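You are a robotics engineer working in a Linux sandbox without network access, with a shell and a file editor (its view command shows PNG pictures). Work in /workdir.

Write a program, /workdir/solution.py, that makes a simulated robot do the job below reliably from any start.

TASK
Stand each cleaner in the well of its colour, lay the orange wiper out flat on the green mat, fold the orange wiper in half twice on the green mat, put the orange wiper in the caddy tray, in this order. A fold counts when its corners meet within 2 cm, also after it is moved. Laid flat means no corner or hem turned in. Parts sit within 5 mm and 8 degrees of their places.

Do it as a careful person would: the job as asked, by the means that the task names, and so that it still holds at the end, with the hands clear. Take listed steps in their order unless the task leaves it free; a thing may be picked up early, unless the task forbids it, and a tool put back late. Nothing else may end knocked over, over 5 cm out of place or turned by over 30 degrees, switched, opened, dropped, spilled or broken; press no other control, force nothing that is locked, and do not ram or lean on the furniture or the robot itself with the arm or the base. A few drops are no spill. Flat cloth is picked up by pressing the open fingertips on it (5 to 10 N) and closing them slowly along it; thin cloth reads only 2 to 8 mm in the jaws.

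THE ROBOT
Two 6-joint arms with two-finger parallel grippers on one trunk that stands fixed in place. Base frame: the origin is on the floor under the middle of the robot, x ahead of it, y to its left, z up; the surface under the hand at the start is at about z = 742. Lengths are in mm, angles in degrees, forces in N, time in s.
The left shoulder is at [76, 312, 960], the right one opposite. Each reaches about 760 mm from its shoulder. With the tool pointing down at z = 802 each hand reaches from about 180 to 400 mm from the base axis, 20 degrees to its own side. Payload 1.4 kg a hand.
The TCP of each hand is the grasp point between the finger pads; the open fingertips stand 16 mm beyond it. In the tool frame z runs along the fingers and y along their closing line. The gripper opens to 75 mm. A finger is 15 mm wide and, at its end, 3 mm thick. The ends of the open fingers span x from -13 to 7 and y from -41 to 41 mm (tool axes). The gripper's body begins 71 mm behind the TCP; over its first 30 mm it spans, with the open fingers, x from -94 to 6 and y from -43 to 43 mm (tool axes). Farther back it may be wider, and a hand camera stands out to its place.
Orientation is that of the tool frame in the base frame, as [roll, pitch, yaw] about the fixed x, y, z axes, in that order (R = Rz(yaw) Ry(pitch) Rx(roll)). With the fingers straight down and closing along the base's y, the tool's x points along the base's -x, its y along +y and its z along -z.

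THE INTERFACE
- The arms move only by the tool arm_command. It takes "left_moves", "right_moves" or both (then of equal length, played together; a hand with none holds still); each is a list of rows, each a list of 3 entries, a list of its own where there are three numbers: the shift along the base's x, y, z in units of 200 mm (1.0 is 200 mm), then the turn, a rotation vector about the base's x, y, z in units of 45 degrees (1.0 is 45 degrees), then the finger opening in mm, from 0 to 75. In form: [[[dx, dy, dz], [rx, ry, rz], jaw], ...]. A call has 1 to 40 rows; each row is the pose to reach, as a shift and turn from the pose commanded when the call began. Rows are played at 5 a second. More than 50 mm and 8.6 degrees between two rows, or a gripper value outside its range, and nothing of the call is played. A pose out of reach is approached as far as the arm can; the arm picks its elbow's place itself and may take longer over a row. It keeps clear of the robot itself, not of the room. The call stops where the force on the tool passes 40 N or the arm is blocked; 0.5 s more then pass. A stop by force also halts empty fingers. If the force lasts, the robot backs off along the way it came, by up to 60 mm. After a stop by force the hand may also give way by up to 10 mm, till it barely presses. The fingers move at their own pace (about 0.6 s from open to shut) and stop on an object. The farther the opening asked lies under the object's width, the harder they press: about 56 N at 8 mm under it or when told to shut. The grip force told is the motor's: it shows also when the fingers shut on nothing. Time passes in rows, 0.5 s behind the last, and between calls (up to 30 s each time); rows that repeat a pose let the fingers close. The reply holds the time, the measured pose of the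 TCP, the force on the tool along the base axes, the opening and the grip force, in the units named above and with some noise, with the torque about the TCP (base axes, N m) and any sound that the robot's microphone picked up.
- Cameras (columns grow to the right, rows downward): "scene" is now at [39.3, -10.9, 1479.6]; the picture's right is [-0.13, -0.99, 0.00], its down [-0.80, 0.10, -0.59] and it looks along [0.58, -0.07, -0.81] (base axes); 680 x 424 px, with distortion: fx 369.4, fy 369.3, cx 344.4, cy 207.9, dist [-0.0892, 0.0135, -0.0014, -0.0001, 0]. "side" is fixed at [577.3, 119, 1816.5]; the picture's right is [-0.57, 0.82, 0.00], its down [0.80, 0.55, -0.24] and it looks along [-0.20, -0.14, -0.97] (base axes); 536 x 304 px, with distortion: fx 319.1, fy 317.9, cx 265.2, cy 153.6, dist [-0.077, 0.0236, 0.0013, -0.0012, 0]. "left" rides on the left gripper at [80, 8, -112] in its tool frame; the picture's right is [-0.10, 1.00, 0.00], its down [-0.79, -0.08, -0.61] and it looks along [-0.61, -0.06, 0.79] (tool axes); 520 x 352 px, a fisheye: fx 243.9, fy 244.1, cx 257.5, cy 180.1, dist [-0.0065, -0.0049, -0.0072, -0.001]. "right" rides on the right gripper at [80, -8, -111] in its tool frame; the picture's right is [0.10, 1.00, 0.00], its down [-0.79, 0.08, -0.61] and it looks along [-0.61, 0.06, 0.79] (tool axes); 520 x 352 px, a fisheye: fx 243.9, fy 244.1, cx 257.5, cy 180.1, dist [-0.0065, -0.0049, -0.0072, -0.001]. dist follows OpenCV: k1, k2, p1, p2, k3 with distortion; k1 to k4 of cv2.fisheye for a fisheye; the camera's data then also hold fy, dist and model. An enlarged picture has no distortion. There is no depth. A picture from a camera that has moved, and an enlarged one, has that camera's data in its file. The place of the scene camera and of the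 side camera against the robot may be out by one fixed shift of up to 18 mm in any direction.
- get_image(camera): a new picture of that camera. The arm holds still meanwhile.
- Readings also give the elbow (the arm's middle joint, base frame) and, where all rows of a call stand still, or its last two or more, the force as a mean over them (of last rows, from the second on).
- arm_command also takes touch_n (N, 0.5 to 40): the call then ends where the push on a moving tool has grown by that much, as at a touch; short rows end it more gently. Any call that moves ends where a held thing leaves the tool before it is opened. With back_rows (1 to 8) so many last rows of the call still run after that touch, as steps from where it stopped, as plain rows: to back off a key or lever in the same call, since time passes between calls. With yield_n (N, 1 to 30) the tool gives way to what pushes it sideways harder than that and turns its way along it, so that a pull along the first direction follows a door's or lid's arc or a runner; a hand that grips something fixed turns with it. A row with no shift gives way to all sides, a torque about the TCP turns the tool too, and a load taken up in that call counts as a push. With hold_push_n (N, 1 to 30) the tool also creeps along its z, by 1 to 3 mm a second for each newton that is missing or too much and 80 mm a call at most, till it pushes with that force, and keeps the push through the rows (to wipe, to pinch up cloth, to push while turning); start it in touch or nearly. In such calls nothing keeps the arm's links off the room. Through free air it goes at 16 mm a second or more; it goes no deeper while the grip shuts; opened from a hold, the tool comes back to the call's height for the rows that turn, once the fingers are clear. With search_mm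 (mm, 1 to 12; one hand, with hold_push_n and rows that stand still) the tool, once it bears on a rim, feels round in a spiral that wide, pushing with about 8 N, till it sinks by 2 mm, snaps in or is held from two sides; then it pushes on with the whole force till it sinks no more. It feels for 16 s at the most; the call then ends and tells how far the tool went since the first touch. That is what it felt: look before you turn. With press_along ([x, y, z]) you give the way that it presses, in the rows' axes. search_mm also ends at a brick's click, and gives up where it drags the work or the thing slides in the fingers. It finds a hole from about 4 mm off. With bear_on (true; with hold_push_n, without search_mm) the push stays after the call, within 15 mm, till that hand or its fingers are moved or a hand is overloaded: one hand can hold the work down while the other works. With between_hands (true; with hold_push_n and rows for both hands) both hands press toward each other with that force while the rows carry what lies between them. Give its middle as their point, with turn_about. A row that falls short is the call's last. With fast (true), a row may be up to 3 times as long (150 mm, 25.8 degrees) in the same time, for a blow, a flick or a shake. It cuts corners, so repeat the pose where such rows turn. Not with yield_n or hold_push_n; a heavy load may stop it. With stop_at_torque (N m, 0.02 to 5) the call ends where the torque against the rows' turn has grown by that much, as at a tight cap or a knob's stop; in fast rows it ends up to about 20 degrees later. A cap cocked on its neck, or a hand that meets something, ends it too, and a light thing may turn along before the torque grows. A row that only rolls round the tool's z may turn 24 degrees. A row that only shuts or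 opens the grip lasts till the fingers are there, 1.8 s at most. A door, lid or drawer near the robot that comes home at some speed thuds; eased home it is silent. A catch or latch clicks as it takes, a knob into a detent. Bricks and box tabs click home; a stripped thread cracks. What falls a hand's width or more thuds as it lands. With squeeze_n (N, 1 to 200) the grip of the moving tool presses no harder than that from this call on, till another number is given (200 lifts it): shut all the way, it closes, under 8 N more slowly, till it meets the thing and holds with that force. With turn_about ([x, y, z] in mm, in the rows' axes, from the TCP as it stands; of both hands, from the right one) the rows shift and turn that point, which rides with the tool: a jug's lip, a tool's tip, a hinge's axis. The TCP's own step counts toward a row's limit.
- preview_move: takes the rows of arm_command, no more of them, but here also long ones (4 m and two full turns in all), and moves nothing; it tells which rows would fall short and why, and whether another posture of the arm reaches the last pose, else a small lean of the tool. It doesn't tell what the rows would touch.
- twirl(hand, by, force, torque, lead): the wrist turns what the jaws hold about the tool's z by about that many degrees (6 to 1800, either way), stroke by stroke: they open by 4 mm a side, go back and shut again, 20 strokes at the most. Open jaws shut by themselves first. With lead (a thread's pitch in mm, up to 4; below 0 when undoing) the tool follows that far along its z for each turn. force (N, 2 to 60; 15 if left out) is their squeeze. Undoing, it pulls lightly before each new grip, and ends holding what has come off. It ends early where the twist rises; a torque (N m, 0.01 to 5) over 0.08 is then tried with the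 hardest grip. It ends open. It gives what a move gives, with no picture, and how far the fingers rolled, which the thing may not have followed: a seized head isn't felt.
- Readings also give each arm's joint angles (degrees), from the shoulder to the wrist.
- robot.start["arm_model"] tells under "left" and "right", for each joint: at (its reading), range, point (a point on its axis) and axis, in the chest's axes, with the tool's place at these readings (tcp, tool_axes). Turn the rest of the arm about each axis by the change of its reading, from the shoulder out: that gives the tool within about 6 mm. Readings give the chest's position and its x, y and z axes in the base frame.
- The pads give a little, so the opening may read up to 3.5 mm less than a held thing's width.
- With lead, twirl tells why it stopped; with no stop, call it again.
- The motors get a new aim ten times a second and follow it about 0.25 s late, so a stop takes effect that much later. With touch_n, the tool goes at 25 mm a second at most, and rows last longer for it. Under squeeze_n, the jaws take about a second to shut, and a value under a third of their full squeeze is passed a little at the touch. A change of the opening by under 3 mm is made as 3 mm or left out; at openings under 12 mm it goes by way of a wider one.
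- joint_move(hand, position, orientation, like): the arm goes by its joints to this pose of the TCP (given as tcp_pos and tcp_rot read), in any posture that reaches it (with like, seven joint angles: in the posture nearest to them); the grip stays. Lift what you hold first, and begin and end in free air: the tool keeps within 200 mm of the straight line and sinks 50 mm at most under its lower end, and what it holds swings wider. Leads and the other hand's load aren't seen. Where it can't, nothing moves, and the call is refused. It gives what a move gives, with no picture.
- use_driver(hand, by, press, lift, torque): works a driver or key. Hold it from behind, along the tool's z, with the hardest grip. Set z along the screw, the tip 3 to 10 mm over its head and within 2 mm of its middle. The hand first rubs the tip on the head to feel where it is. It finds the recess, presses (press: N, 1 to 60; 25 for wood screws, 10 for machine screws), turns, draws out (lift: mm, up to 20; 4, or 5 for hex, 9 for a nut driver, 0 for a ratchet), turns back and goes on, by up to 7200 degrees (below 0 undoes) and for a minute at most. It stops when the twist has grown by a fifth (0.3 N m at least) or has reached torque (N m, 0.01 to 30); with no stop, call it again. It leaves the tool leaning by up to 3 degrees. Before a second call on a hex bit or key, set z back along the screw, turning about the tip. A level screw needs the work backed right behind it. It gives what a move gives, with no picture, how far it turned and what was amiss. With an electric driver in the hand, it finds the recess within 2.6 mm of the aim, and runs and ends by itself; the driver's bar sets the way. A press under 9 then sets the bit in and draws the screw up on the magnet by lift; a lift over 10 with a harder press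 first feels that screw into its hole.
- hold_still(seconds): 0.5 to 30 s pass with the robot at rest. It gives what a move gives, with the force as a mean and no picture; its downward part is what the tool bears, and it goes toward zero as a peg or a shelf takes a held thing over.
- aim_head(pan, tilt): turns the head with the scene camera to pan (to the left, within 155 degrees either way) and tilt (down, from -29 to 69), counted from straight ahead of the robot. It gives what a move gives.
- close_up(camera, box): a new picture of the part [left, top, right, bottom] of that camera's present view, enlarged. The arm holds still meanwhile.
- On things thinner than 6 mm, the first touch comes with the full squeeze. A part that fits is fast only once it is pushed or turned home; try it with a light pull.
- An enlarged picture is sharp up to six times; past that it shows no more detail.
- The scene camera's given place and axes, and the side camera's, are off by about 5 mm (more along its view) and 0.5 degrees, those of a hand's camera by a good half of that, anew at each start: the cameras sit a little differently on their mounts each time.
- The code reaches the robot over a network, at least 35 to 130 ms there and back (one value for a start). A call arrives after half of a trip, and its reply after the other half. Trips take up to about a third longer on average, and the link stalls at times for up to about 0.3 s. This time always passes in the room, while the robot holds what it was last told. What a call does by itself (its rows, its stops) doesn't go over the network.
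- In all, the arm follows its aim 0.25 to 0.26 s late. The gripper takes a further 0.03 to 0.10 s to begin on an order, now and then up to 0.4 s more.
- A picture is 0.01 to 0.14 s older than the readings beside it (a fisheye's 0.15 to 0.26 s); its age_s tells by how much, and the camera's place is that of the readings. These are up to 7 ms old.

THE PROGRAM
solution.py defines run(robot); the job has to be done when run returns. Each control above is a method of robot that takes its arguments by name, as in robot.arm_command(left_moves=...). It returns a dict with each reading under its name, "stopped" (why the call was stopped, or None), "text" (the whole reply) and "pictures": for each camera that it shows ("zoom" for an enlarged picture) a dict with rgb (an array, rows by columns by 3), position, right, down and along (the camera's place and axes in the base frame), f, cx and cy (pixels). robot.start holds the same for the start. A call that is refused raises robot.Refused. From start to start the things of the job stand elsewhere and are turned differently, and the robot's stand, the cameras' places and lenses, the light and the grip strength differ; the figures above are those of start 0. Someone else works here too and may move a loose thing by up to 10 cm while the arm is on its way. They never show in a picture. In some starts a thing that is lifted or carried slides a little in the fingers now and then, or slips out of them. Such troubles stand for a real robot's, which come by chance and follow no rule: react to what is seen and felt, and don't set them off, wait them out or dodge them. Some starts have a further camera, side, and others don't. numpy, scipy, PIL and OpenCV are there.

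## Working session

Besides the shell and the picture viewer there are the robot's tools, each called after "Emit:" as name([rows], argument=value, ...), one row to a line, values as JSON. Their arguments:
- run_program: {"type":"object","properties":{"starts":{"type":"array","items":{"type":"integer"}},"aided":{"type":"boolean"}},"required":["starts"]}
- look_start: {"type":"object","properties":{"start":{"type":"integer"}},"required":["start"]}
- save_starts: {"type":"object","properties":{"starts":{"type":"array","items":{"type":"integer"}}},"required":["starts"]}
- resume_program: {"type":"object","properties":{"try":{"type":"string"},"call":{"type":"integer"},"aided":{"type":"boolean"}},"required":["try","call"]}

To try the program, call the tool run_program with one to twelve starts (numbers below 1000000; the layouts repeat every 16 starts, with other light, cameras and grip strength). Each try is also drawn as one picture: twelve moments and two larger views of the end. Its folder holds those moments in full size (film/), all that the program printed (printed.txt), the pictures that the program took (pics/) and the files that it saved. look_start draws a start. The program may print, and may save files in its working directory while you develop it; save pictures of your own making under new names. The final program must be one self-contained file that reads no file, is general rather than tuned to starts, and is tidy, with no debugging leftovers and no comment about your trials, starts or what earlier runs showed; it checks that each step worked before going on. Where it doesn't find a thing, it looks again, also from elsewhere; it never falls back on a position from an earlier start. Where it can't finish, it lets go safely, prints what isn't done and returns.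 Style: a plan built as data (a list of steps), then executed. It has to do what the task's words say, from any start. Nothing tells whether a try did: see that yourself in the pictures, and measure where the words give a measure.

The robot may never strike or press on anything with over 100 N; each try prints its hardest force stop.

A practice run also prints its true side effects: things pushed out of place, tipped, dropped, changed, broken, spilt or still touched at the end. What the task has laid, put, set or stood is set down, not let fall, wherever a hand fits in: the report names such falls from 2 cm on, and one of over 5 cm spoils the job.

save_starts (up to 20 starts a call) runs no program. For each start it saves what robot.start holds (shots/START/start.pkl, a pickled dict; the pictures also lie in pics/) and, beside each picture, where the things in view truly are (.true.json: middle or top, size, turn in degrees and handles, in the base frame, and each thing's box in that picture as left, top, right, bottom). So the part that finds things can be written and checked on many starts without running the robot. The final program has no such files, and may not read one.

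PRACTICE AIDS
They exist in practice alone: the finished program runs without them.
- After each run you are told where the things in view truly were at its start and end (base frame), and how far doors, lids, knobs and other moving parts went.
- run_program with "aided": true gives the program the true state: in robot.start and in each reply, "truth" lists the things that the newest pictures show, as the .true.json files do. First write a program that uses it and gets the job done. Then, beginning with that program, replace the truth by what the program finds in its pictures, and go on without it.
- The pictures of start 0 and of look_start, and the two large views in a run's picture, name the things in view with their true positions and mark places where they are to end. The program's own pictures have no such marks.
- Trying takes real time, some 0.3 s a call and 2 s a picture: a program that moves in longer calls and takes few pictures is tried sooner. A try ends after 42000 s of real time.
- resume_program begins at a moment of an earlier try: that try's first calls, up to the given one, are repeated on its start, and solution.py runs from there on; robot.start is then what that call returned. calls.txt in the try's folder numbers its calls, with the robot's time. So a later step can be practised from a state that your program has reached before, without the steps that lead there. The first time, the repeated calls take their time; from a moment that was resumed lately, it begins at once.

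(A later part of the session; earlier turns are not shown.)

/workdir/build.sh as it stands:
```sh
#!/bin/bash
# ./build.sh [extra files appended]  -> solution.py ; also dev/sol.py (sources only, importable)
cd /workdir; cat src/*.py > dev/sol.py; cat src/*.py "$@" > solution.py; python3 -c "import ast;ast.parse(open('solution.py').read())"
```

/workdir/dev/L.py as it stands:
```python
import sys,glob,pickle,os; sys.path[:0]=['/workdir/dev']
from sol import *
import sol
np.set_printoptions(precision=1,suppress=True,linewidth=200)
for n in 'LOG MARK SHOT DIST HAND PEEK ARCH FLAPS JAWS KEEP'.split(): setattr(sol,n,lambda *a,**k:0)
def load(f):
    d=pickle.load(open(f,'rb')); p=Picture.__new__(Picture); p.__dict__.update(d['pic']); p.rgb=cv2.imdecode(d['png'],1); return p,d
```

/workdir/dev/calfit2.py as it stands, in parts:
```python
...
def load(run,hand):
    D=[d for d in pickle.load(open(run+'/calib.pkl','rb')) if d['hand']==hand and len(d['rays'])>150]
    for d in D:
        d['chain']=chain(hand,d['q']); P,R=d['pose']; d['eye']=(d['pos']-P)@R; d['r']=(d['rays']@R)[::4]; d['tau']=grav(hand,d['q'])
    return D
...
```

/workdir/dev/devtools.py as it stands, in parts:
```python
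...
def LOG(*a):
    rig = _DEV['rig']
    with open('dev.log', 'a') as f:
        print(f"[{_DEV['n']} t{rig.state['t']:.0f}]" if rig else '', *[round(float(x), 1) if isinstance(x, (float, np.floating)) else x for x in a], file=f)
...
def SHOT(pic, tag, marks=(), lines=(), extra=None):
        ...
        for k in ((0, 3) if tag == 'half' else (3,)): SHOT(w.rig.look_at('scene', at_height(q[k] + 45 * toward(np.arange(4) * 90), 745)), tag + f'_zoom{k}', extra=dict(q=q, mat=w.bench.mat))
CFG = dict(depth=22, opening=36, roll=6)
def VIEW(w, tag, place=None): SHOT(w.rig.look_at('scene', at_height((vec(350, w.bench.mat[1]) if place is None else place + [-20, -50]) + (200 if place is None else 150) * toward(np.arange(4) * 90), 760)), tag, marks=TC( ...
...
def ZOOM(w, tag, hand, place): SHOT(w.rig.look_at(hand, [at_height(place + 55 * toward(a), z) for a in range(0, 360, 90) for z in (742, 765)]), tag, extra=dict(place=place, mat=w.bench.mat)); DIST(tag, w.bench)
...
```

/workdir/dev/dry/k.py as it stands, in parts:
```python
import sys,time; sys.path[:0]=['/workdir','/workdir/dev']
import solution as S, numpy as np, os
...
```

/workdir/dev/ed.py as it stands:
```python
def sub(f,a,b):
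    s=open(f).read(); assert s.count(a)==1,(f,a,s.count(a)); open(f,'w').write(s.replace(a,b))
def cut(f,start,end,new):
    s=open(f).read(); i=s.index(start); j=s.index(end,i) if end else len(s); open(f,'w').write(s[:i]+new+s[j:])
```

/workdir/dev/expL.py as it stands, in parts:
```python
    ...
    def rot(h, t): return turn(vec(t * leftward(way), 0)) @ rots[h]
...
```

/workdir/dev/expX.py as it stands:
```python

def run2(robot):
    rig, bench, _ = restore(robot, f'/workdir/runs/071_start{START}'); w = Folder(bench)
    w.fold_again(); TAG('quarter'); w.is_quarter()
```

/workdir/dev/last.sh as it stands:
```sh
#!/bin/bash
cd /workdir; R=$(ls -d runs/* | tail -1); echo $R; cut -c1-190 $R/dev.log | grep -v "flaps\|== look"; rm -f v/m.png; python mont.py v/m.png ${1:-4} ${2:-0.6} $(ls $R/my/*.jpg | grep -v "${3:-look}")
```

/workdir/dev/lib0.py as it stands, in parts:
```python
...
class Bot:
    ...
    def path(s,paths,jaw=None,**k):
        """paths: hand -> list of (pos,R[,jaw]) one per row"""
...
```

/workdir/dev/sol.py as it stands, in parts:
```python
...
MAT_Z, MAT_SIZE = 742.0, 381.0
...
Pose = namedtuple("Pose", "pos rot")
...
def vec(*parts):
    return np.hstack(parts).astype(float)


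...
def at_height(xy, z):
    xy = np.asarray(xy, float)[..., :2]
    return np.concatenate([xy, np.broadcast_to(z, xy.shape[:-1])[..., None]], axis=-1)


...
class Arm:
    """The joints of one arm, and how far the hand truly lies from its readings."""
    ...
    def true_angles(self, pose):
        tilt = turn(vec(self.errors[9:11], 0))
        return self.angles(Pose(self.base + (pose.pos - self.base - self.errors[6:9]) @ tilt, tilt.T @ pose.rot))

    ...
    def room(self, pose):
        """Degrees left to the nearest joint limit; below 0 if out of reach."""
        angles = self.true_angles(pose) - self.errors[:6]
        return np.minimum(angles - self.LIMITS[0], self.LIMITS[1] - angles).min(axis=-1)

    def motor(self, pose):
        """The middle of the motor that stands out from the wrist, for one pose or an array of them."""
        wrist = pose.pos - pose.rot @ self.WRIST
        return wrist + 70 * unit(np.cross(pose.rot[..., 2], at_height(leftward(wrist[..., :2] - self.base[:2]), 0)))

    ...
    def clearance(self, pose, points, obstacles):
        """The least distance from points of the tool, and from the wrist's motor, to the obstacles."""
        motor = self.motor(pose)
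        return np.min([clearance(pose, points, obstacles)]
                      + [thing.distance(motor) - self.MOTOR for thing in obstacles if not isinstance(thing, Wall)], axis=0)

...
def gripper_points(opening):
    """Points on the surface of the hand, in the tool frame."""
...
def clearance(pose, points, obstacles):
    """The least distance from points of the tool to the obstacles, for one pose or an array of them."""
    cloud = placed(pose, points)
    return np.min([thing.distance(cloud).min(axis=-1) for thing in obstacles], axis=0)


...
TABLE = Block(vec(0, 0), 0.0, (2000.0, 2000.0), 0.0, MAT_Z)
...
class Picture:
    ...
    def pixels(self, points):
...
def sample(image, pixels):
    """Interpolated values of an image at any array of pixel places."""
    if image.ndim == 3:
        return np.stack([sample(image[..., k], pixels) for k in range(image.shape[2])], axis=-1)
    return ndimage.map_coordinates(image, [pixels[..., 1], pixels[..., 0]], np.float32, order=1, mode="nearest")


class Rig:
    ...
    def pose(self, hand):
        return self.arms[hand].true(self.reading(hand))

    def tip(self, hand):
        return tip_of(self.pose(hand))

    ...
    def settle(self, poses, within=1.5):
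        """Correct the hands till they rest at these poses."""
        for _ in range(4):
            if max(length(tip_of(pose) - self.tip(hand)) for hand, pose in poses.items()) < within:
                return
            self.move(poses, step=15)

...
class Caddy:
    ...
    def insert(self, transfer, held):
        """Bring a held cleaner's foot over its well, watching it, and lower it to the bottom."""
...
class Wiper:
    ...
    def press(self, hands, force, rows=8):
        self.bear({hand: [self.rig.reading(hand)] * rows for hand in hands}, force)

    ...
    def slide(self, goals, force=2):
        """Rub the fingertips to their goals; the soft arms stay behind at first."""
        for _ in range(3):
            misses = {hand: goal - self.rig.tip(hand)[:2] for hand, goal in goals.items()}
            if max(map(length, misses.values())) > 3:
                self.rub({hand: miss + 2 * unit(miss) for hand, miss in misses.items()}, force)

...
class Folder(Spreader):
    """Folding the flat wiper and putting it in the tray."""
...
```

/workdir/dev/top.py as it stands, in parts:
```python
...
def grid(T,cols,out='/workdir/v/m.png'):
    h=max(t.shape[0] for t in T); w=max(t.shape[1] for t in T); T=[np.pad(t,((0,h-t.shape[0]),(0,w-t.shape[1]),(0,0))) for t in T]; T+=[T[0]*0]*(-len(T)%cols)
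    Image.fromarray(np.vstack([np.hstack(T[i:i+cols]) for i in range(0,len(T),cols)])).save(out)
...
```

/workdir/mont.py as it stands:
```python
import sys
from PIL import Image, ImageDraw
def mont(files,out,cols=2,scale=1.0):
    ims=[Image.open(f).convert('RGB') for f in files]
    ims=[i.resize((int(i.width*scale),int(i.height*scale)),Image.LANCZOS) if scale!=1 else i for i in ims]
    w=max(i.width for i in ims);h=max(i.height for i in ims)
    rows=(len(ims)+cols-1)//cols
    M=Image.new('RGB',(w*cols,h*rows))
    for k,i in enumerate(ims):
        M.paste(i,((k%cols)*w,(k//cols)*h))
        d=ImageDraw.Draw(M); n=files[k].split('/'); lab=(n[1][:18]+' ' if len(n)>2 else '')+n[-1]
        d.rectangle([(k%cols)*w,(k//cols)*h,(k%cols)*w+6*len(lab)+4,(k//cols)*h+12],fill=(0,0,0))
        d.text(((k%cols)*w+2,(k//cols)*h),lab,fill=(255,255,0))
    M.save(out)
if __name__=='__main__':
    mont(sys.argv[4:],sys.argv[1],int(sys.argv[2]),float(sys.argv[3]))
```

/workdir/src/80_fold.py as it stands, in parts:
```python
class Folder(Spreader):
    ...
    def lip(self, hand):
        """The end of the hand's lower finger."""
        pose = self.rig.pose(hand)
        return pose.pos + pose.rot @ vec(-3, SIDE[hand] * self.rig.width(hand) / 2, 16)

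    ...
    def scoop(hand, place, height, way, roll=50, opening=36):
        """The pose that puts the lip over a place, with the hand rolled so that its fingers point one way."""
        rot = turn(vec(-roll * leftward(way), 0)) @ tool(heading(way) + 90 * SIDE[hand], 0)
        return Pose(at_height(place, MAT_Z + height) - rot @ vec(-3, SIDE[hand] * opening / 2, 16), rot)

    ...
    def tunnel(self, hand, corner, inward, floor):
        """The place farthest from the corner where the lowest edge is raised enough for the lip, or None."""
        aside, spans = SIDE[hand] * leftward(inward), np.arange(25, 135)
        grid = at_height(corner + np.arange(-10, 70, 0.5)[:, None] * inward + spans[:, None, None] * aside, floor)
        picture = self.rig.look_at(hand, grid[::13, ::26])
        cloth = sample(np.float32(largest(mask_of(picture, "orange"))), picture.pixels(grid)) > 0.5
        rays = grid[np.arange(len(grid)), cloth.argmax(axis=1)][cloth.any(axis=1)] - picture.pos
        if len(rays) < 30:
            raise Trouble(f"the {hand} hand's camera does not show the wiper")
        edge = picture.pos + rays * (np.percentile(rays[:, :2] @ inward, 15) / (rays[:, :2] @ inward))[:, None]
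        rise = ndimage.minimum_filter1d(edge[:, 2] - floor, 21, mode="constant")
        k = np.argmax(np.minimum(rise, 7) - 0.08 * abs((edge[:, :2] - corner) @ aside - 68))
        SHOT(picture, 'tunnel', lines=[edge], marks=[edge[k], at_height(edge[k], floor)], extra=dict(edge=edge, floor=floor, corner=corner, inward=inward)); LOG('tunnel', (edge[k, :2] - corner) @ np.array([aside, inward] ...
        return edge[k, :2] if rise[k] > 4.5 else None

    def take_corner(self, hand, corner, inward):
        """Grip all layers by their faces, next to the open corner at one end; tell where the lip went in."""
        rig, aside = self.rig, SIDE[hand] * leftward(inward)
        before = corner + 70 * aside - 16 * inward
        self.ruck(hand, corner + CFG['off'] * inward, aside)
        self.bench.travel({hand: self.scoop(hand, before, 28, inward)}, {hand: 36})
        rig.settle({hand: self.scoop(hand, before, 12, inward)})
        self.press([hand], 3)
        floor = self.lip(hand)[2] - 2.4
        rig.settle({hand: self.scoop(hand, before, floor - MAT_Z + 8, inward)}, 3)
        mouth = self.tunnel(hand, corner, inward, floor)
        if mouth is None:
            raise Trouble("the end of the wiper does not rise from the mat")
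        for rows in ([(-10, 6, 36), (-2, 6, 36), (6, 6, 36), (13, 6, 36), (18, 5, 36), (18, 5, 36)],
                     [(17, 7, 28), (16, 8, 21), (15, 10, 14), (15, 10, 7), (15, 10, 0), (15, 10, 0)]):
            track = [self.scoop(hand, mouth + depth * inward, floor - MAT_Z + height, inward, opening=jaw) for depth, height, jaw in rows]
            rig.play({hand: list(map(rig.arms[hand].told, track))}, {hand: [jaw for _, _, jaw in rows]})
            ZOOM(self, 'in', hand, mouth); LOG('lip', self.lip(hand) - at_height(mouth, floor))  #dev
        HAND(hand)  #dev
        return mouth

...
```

View /workdir/v/m.png

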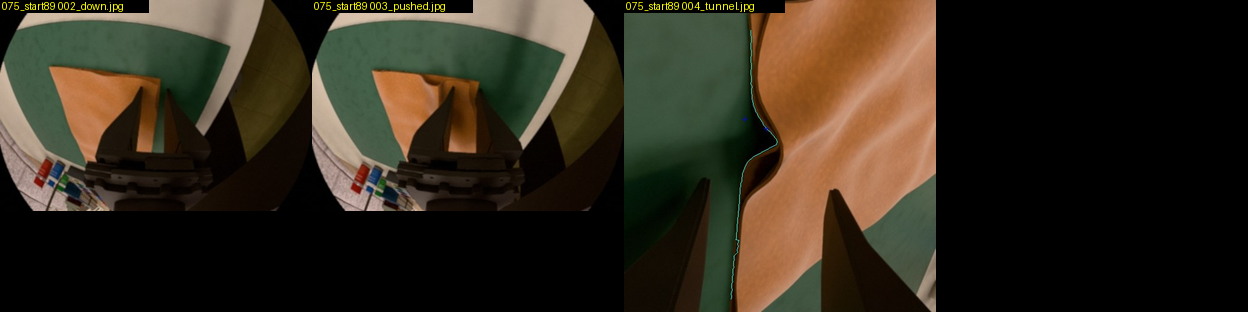

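```bash
cd /workdir && cat > /tmp/e.py <<'EOF'
import sys; sys.path.insert(0,'/workdir/dev')
from ed import *
f='/workdir/src/80_fold.py'
cut(f,"        rise = ndimage.minimum_filter1d","        SHOT(picture, 'tunnel'","""        rise = ndimage.minimum_filter1d(edge[:, 2] - floor, 13, mode="constant")
        k = np.argmax(rise - 0.05 * abs((edge[:, :2] - corner) @ aside - 68))
""")
cut(f,"        for rows in ([(-10, 6, 36)","            track = [self.scoop(hand, mouth","""        rig.settle({hand: self.scoop(hand, mouth - 9 * inward, floor - MAT_Z + 8, inward)})
        self.press([hand], 3)
        self.slide({hand: mouth + 7 * inward + (rig.tip(hand) - self.lip(hand))[:2]}, 3)
        ZOOM(self, 'in', hand, mouth); LOG('lip', self.lip(hand) - at_height(mouth, floor))  #dev
        # The cloth clings to the pad, so the lip lifts it and then slips in deeper along its own slope.
        for rows in ([(8, 7, 30), (8, 13, 30), (8, 13, 30), (13, 9, 30), (18, 5, 30), (18, 5, 30)],
                     [(18, 7, 21), (18, 10, 14), (18, 10, 7), (18, 10, 0), (18, 10, 0)]):
""")
s=open(f).read().replace("opening=36","opening=30").replace("{hand: 36}","{hand: 30}"); open(f,'w').write(s)
EOF
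python /tmp/e.py; echo "CFG.update(side=7, roll=5.5, push=16, gap=5, opening=42, off=16)" >> dev/devtools.py; ./build.sh dev/devtools.py dev/setup.py dev/expX.py
```

```text
(no output)
```

Emit:
resume_program(try="071_start89", call=163, aided=true)

```text
start 89: the program ran to its end; ended at 357 s after 19 calls; force stops 0; side effects: none; picture: runs/076_start89/film.png
truly, at the start (base frame, mm): contact cleaner can middle [624.0, 85.0, 802.0], turned 12.0 degrees; alcohol bottle middle [555.0, 56.0, 790.0], turned 8.0 degrees; swab tube middle [574.0, 169.0, 785.0], turned -34.0 degrees; grease pen middle [667.0, 160.0, 795.0], turned -120.0 degrees; orange wiper middle [423.0, -177.0, 762.0], its own corners [[484.0, -103.0, 751.0], [480.0, -197.0, 743.0], [365.0, -209.0, 743.0], [421.0, -99.0, 752.0]], 22% lying open; green mat top [410.0, -195.0, 742.0], turned 90.0 degrees; caddy tray top [344.0, 130.0, 744.0], turned 90.0 degrees; blue lead middle [344.0, 433.0, 743.0]; brown lead middle [344.0, 535.0, 743.0]; black lead middle [344.0, 331.0, 743.0]; blue plug middle [472.0, 457.0, 746.0], turned -90.0 degrees; blue plug middle [472.0, 409.0, 746.0], turned -90.0 degrees; brown plug middle [472.0, 511.0, 746.0], turned -90.0 degrees; black plug middle [472.0, 355.0, 746.0], turned -90.0 degrees; brown plug middle [472.0, 559.0, 746.0], turned -90.0 degrees; black plug middle [472.0, 307.0, 746.0], turned -90.0 degrees
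truly, at the end (base frame, mm): contact cleaner can middle [624.0, 85.0, 802.0], turned 12.0 degrees; alcohol bottle middle [555.0, 56.0, 790.0], turned 8.0 degrees; swab tube middle [574.0, 169.0, 785.0], turned -34.0 degrees; grease pen middle [667.0, 160.0, 795.0], turned -120.0 degrees; orange wiper middle [338.0, -182.0, 744.0], its own corners [[264.0, -37.0, 745.0], [282.0, -329.0, 758.0], [278.0, -332.0, 743.0], [264.0, -37.0, 743.0]], 51% lying open; green mat top [410.0, -195.0, 742.0], turned 90.0 degrees; caddy tray top [344.0, 130.0, 744.0], turned 90.0 degrees; brown lead middle [344.0, 535.0, 743.0]; blue lead middle [344.0, 433.0, 743.0]; black lead middle [344.0, 331.0, 743.0]; brown plug middle [472.0, 511.0, 746.0], turned -90.0 degrees; blue plug middle [472.0, 457.0, 746.0], turned -90.0 degrees; brown plug middle [472.0, 559.0, 746.0], turned -90.0 degrees; blue plug middle [472.0, 409.0, 746.0], turned -90.0 degrees; black plug middle [472.0, 355.0, 746.0], turned -90.0 degrees; black plug middle [472.0, 307.0, 746.0], turned -90.0 degrees
```

```bash
cd /workdir && dev/last.sh 4 0.6 "look" | grep -v "lag\|down C"
```

```text
runs/076_start89
[5 t343]  right tip [ 289.  -327.6  749.8] az 92.7 lean 4.1 F [0.1, -0.3, 0.3] w 42.1 0.0
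[8 t345] pushed C [[265, -46, 745], [286, -338, 762], [284, -343, 748], [265, -47, 743]] d [293, 15, 296, 2, 297, 292] top 762.0 open 0.5
[8 t345]  right tip [ 304.3 -326.   747.1] az 92.7 lean 3.9 F [-4.2, -1.1, 5.8] w 42.1 0.0
[16 t357] tunnel [44.7  4. ] 1.7 1.7 [4. 2. 2. 2. 1. 0. 0. 0. 0. 0. 0. 0. 0. 0.]
[16 t357] tunnel C [[265, -47, 745], [283, -339, 758], [279, -342, 743], [265, -47, 743]] d [292, 15, 295, 2, 295, 292] top 759.0 open 0.51
[16 t357] TROUBLE the end of the wiper does not rise from the mat
[16 t357] end left tip [301.6 490.2 949.5] az -0.2 lean -0.3 F [2.7, 2.2, 0.8] w 30.2 0.1
[16 t357] end right tip [ 341.6 -348.9  763.2] az 2.9 lean 0.4 F [2.3, -1.2, -1.7] w 30.2 0.0
```

View /workdir/v/m.png

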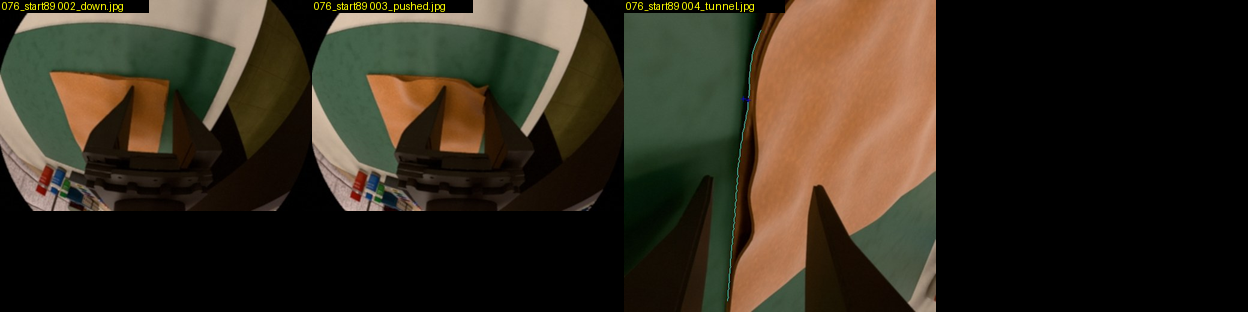

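```bash
cd /workdir; echo "CFG.update(side=7, roll=8.5, push=17, gap=5, opening=31, off=14)" >> dev/devtools.py; ./build.sh dev/devtools.py dev/setup.py dev/expX.py
```

```text
(no output)
```

Emit:
resume_program(try="071_start89", call=163, aided=true)

```text
start 89: the program ran to its end; ended at 384 s after 42 calls; force stops 0; side effects: none; picture: runs/077_start89/film.png
truly, at the start (base frame, mm): contact cleaner can middle [624.0, 85.0, 802.0], turned 12.0 degrees; alcohol bottle middle [555.0, 56.0, 790.0], turned 8.0 degrees; swab tube middle [574.0, 169.0, 785.0], turned -34.0 degrees; grease pen middle [667.0, 160.0, 795.0], turned -120.0 degrees; orange wiper middle [423.0, -177.0, 762.0], its own corners [[484.0, -103.0, 751.0], [480.0, -197.0, 743.0], [365.0, -209.0, 743.0], [421.0, -99.0, 752.0]], 22% lying open; green mat top [410.0, -195.0, 742.0], turned 90.0 degrees; caddy tray top [344.0, 130.0, 744.0], turned 90.0 degrees; blue lead middle [344.0, 433.0, 743.0]; brown lead middle [344.0, 535.0, 743.0]; black lead middle [344.0, 331.0, 743.0]; blue plug middle [472.0, 457.0, 746.0], turned -90.0 degrees; blue plug middle [472.0, 409.0, 746.0], turned -90.0 degrees; brown plug middle [472.0, 511.0, 746.0], turned -90.0 degrees; black plug middle [472.0, 355.0, 746.0], turned -90.0 degrees; brown plug middle [472.0, 559.0, 746.0], turned -90.0 degrees; black plug middle [472.0, 307.0, 746.0], turned -90.0 degrees
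truly, at the end (base frame, mm): contact cleaner can middle [624.0, 85.0, 802.0], turned 12.0 degrees; alcohol bottle middle [555.0, 56.0, 790.0], turned 8.0 degrees; swab tube middle [574.0, 169.0, 785.0], turned -34.0 degrees; grease pen middle [667.0, 160.0, 795.0], turned -120.0 degrees; orange wiper middle [330.0, -98.0, 747.0], its own corners [[265.0, -34.0, 745.0], [252.0, -27.0, 747.0], [258.0, -50.0, 770.0], [264.0, -37.0, 743.0]], 27% lying open; green mat top [410.0, -195.0, 742.0], turned 90.0 degrees; caddy tray top [344.0, 130.0, 744.0], turned 90.0 degrees; brown lead middle [344.0, 535.0, 743.0]; blue lead middle [344.0, 433.0, 743.0]; black lead middle [344.0, 331.0, 743.0]; brown plug middle [472.0, 511.0, 746.0], turned -90.0 degrees; blue plug middle [472.0, 457.0, 746.0], turned -90.0 degrees; brown plug middle [472.0, 559.0, 746.0], turned -90.0 degrees; blue plug middle [472.0, 409.0, 746.0], turned -90.0 degrees; black plug middle [472.0, 355.0, 746.0], turned -90.0 degrees; blue work t-shirt middle [424.0, -716.0, 786.0], its own corners (two of the hem, then the upper outer ends) [[522.0, -759.0, 742.0], [490.0, -740.0, 741.0], [520.0, -676.0, 770.0], [520.0, -691.0, 744.0]], the middle of its top edge [365.0, -695.0, 819.0], 12% lying open
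```

```bash
cd /workdir && dev/last.sh 4 0.6 "look" | grep -v "lag\|down C"
```

```text
runs/077_start89
[5 t343]  right tip [ 284.  -328.6  748.4] az 92.9 lean 4.1 F [0.1, -0.9, 4.1] w 30.2 0.0
[7 t344] pushed C [[265, -47, 745], [287, -340, 752], [286, -344, 743], [265, -47, 743]] d [293, 9, 297, 2, 297, 293] top 755.0 open 0.5
[7 t344]  right tip [ 298.2 -329.1  749.8] az 92.6 lean 4.0 F [-1.5, 0.6, 1.4] w 30.2 0.1
[15 t356] tunnel [47.   4.5] 6.2 6.2 [0. 0. 3. 7. 9. 1. 0. 0. 0. 0. 0. 0. 0. 0.]
[15 t356] tunnel C [[265, -47, 745], [281, -339, 750], [284, -344, 743], [265, -47, 743]] d [292, 9, 297, 2, 297, 292] top 755.0 open 0.5
[20 t362] in C [[265, -47, 745], [281, -336, 761], [286, -341, 743], [265, -47, 743]] d [289, 19, 294, 2, 294, 290] top 761.0 open 0.5
[20 t362] lip [-0.5  9.3  2.5]
[22 t364] in C [[265, -47, 745], [285, -334, 767], [290, -337, 743], [265, -47, 743]] d [288, 24, 291, 2, 291, 288] top 767.0 open 0.49
[22 t364] lip [-1.9 19.6  4.3]
[24 t366] in C [[265, -47, 745], [291, -333, 775], [286, -319, 748], [265, -47, 743]] d [288, 30, 272, 2, 272, 288] top 775.0 open 0.49
[24 t366] lip [ 1.3 20.3 10.2]
[24 t366]  right tip [ 318.8 -317.5  755.3] az 2.2 lean 0.0 F [-1.8, 1.9, 1.3] w 2.5 53.8
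[24 t366] grip 47.0 4.5 goal [260.1 -47.1] corner [ 273.8 -343.6]
[26 t368] lifted C [[265, -47, 745], [284, -293, 838], [287, -292, 805], [265, -47, 743]] d [263, 33, 253, 2, 253, 264] top 838.0 open 0.43
[31 t374] held C [[265, -46, 746], [253, -72, 791], [253, -94, 772], [265, -47, 743]] d [53, 29, 56, 3, 55, 55] top 791.0 open 0.26
[31 t374]  right tip [283.  -81.1 771.9] az 2.7 lean -2.9 F [-3.4, -1.6, 0.1] w 2.9 54.2
[33 t376] held C [[266, -44, 746], [267, -52, 786], [264, -76, 768], [265, -47, 743]] d [40, 30, 38, 4, 38, 43] top 787.0 open 0.25
[33 t376]  right tip [296.2 -65.6 768.7] az 2.9 lean -2.3 F [-2.7, -2.6, 0.6] w 2.9 53.5
[38 t383] == quarter 0.263 C [[266, -44, 745], [253, -37, 747], [259, -60, 770], [265, -47, 743]] d [14, 33, 30, 3, 30, 16] top 770.0 open 0.27
[39 t383] quarter? [146.3 149.2 162.9 154.6] [ 5.9  0.7 18.1  5.2]
```

View /workdir/v/m.png

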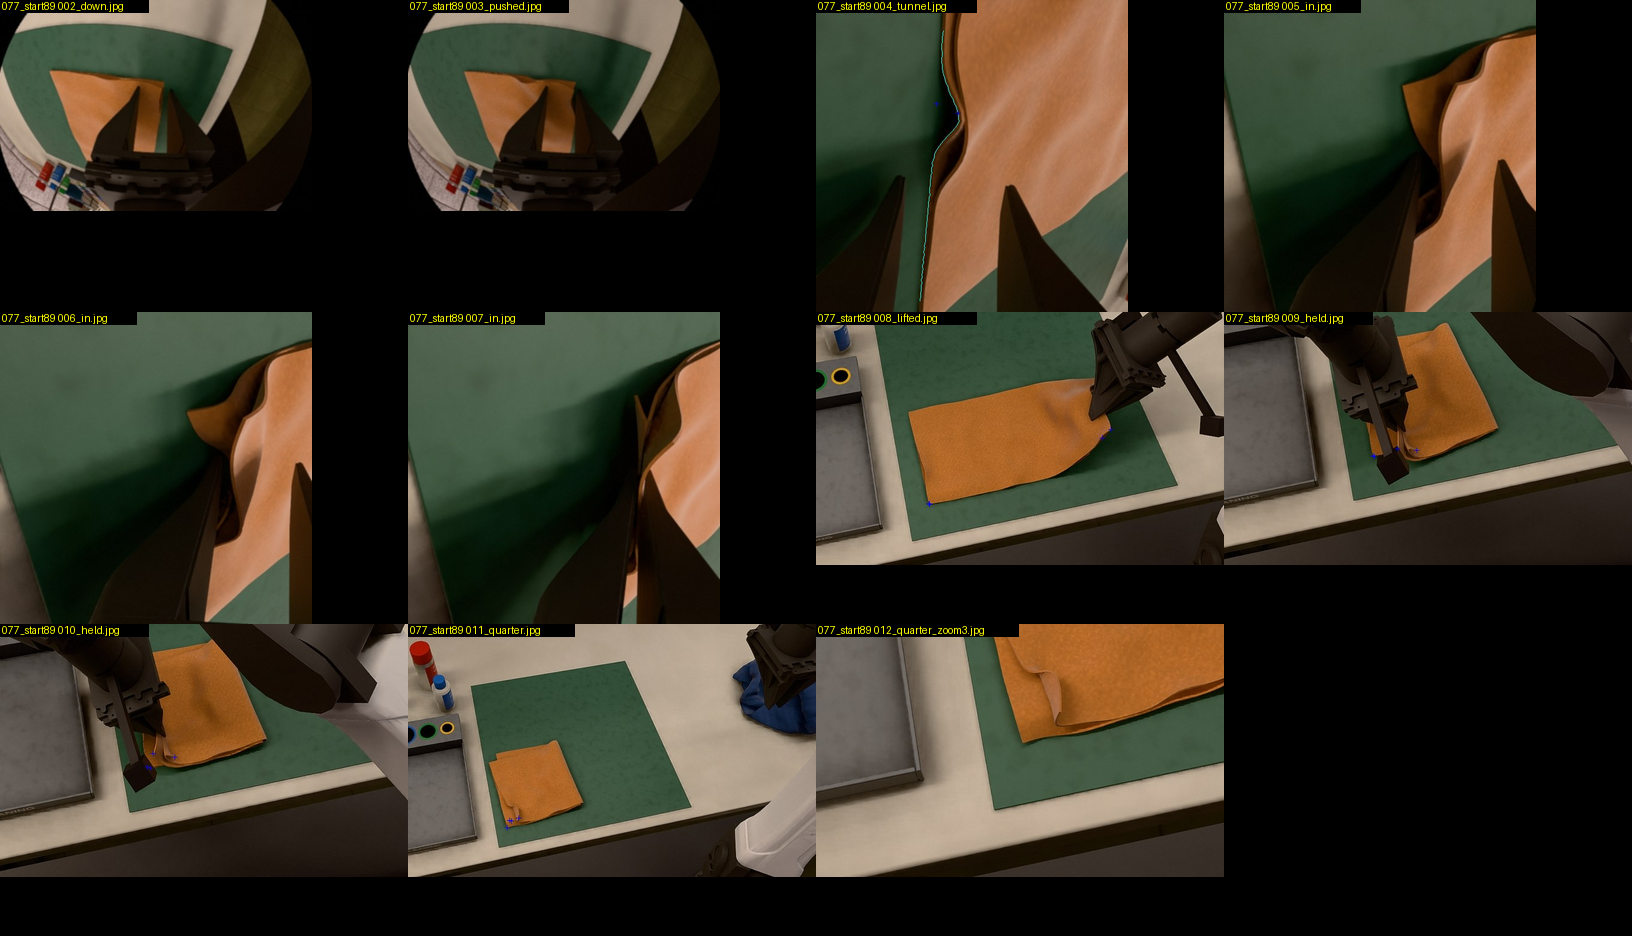

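```bash
cd /workdir/dev && cat > /tmp/r.py <<'EOF'
import sys; sys.path.insert(0,'/workdir/dev')
from top import *
T=[]
for f,h,side in (('074_start89/my/002_pushed','left',1),('074_start89/my/002_pushed','left',-1),('072_start89/my/004_tunnel','left',-1),('073_start89/my/006_raised','left',-1)):
    p,d=load(f'/workdir/runs/{f}.pkl'); pose=Pose(*d['poses'][h]); w=d['widths'][h]
    xs=np.arange(-35,25,.15); zs=np.arange(-25,35,.15); G=np.stack(np.broadcast_arrays(xs[None],side*(w/2+1.5),zs[:,None]),-1)
    im=sample(p.rgb,p.pixels(G@pose.rot.T+pose.pos)); im=np.ascontiguousarray(np.uint8(255*(im/255)**.45))
    P=lambda x,z:(int((x+35)/.15),int((z+25)/.15))
    cv2.polylines(im,[np.int32([P(-30,-16),P(-21,-5),P(-13,5),P(-8,16),P(7,16),P(7,-25)])],False,(0,255,255),1); T.append(im)
grid(T,4)
a=Arm('right'); l=Arm('left')
for hand,arm,way,places in (('right',a,vec(0,1),((330,-385),(330,-340),(330,-260),(330,-205))),('left',l,vec(0,-1),((330,-85),(330,0),(330,90)))):
  for pl in places:
    out=[]
    for roll in (50,56,60,63,66):
        q=Folder.scoop(hand,vec(pl),2.6,way,roll,30); body=gripper_points(30)
        out.append(f"{roll}: r{arm.room(q):.0f} t{clearance(q,body[body[:,2]<-35],[TABLE]):.0f} m{arm.motor(q).round()}")
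    print(hand,pl,*out,sep=' | ')
for pl in ((325,-100),(325,-60),(325,0),(325,70)):
    print(pl,[(r,round(a.room(Folder.scoop('right',vec(pl),20,vec(0,1),r,0)))) for r in (-25,-30,-35,-40,-45,-50)],a.true_angles(Folder.scoop('right',vec(pl),20,vec(0,1),-35,0)).round())
EOF
python /tmp/r.py
```

```text
right | (330, -385) | 50: r22 t21 m[ 419. -548.  834.] | 56: r14 t14 m[ 413. -559.  813.] | 60: r9 t9 m[ 410. -565.  798.] | 63: r5 t6 m[ 406. -568.  787.] | 66: r0 t2 m[ 403. -571.  776.]
right | (330, -340) | 50: r28 t21 m[ 424. -499.  839.] | 56: r24 t14 m[ 419. -511.  817.] | 60: r19 t9 m[ 415. -517.  802.] | 63: r15 t6 m[ 412. -521.  790.] | 66: r10 t2 m[ 408. -525.  778.]
right | (330, -260) | 50: r23 t21 m[ 435. -408.  851.] | 56: r18 t14 m[ 431. -423.  829.] | 60: r16 t9 m[ 428. -431.  814.] | 63: r14 t6 m[ 425. -436.  801.] | 66: r12 t2 m[ 422. -440.  788.]
right | (330, -205) | 50: r21 t21 m[ 440. -343.  864.] | 56: r15 t14 m[ 439. -358.  844.] | 60: r12 t9 m[ 437. -367.  828.] | 63: r9 t6 m[ 435. -373.  816.] | 66: r7 t2 m[ 433. -379.  803.]
left | (330, -85) | 50: r33 t21 m[414.  10. 915.] | 56: r29 t14 m[412.  26. 906.] | 60: r26 t9 m[410.  36. 899.] | 63: r24 t6 m[408.  44. 894.] | 66: r22 t2 m[405.  51. 888.]
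left | (330, 0) | 50: r27 t21 m[424. 101. 908.] | 56: r22 t14 m[423. 116. 898.] | 60: r18 t9 m[421. 126. 891.] | 63: r16 t6 m[420. 133. 885.] | 66: r13 t2 m[418. 139. 880.]
left | (330, 90) | 50: r22 t21 m[436. 203. 893.] | 56: r16 t14 m[436. 219. 880.] | 60: r12 t9 m[436. 228. 870.] | 63: r8 t6 m[436. 234. 863.] | 66: r5 t2 m[436. 240. 856.]
(325, -100) [(-25, 26), (-30, 21), (-35, 15), (-40, 8), (-45, 1), (-50, -7)] [ 45.  59.  75.  73. -24. -50.]
(325, -60) [(-25, 20), (-30, 13), (-35, 6), (-40, -2), (-45, -12), (-50, -28)] [ 48.  66.  60.  82. -22. -54.]
(325, 0) [(-25, 6), (-30, -5), (-35, -19), (-40, -23), (-45, -26), (-50, -30)] [ 53.  89.  14. 107. -20. -58.]
(325, 70) [(-25, -13), (-30, -17), (-35, -20), (-40, -24), (-45, -27), (-50, -31)] [ 57.  89.  14. 108. -18. -62.]
```

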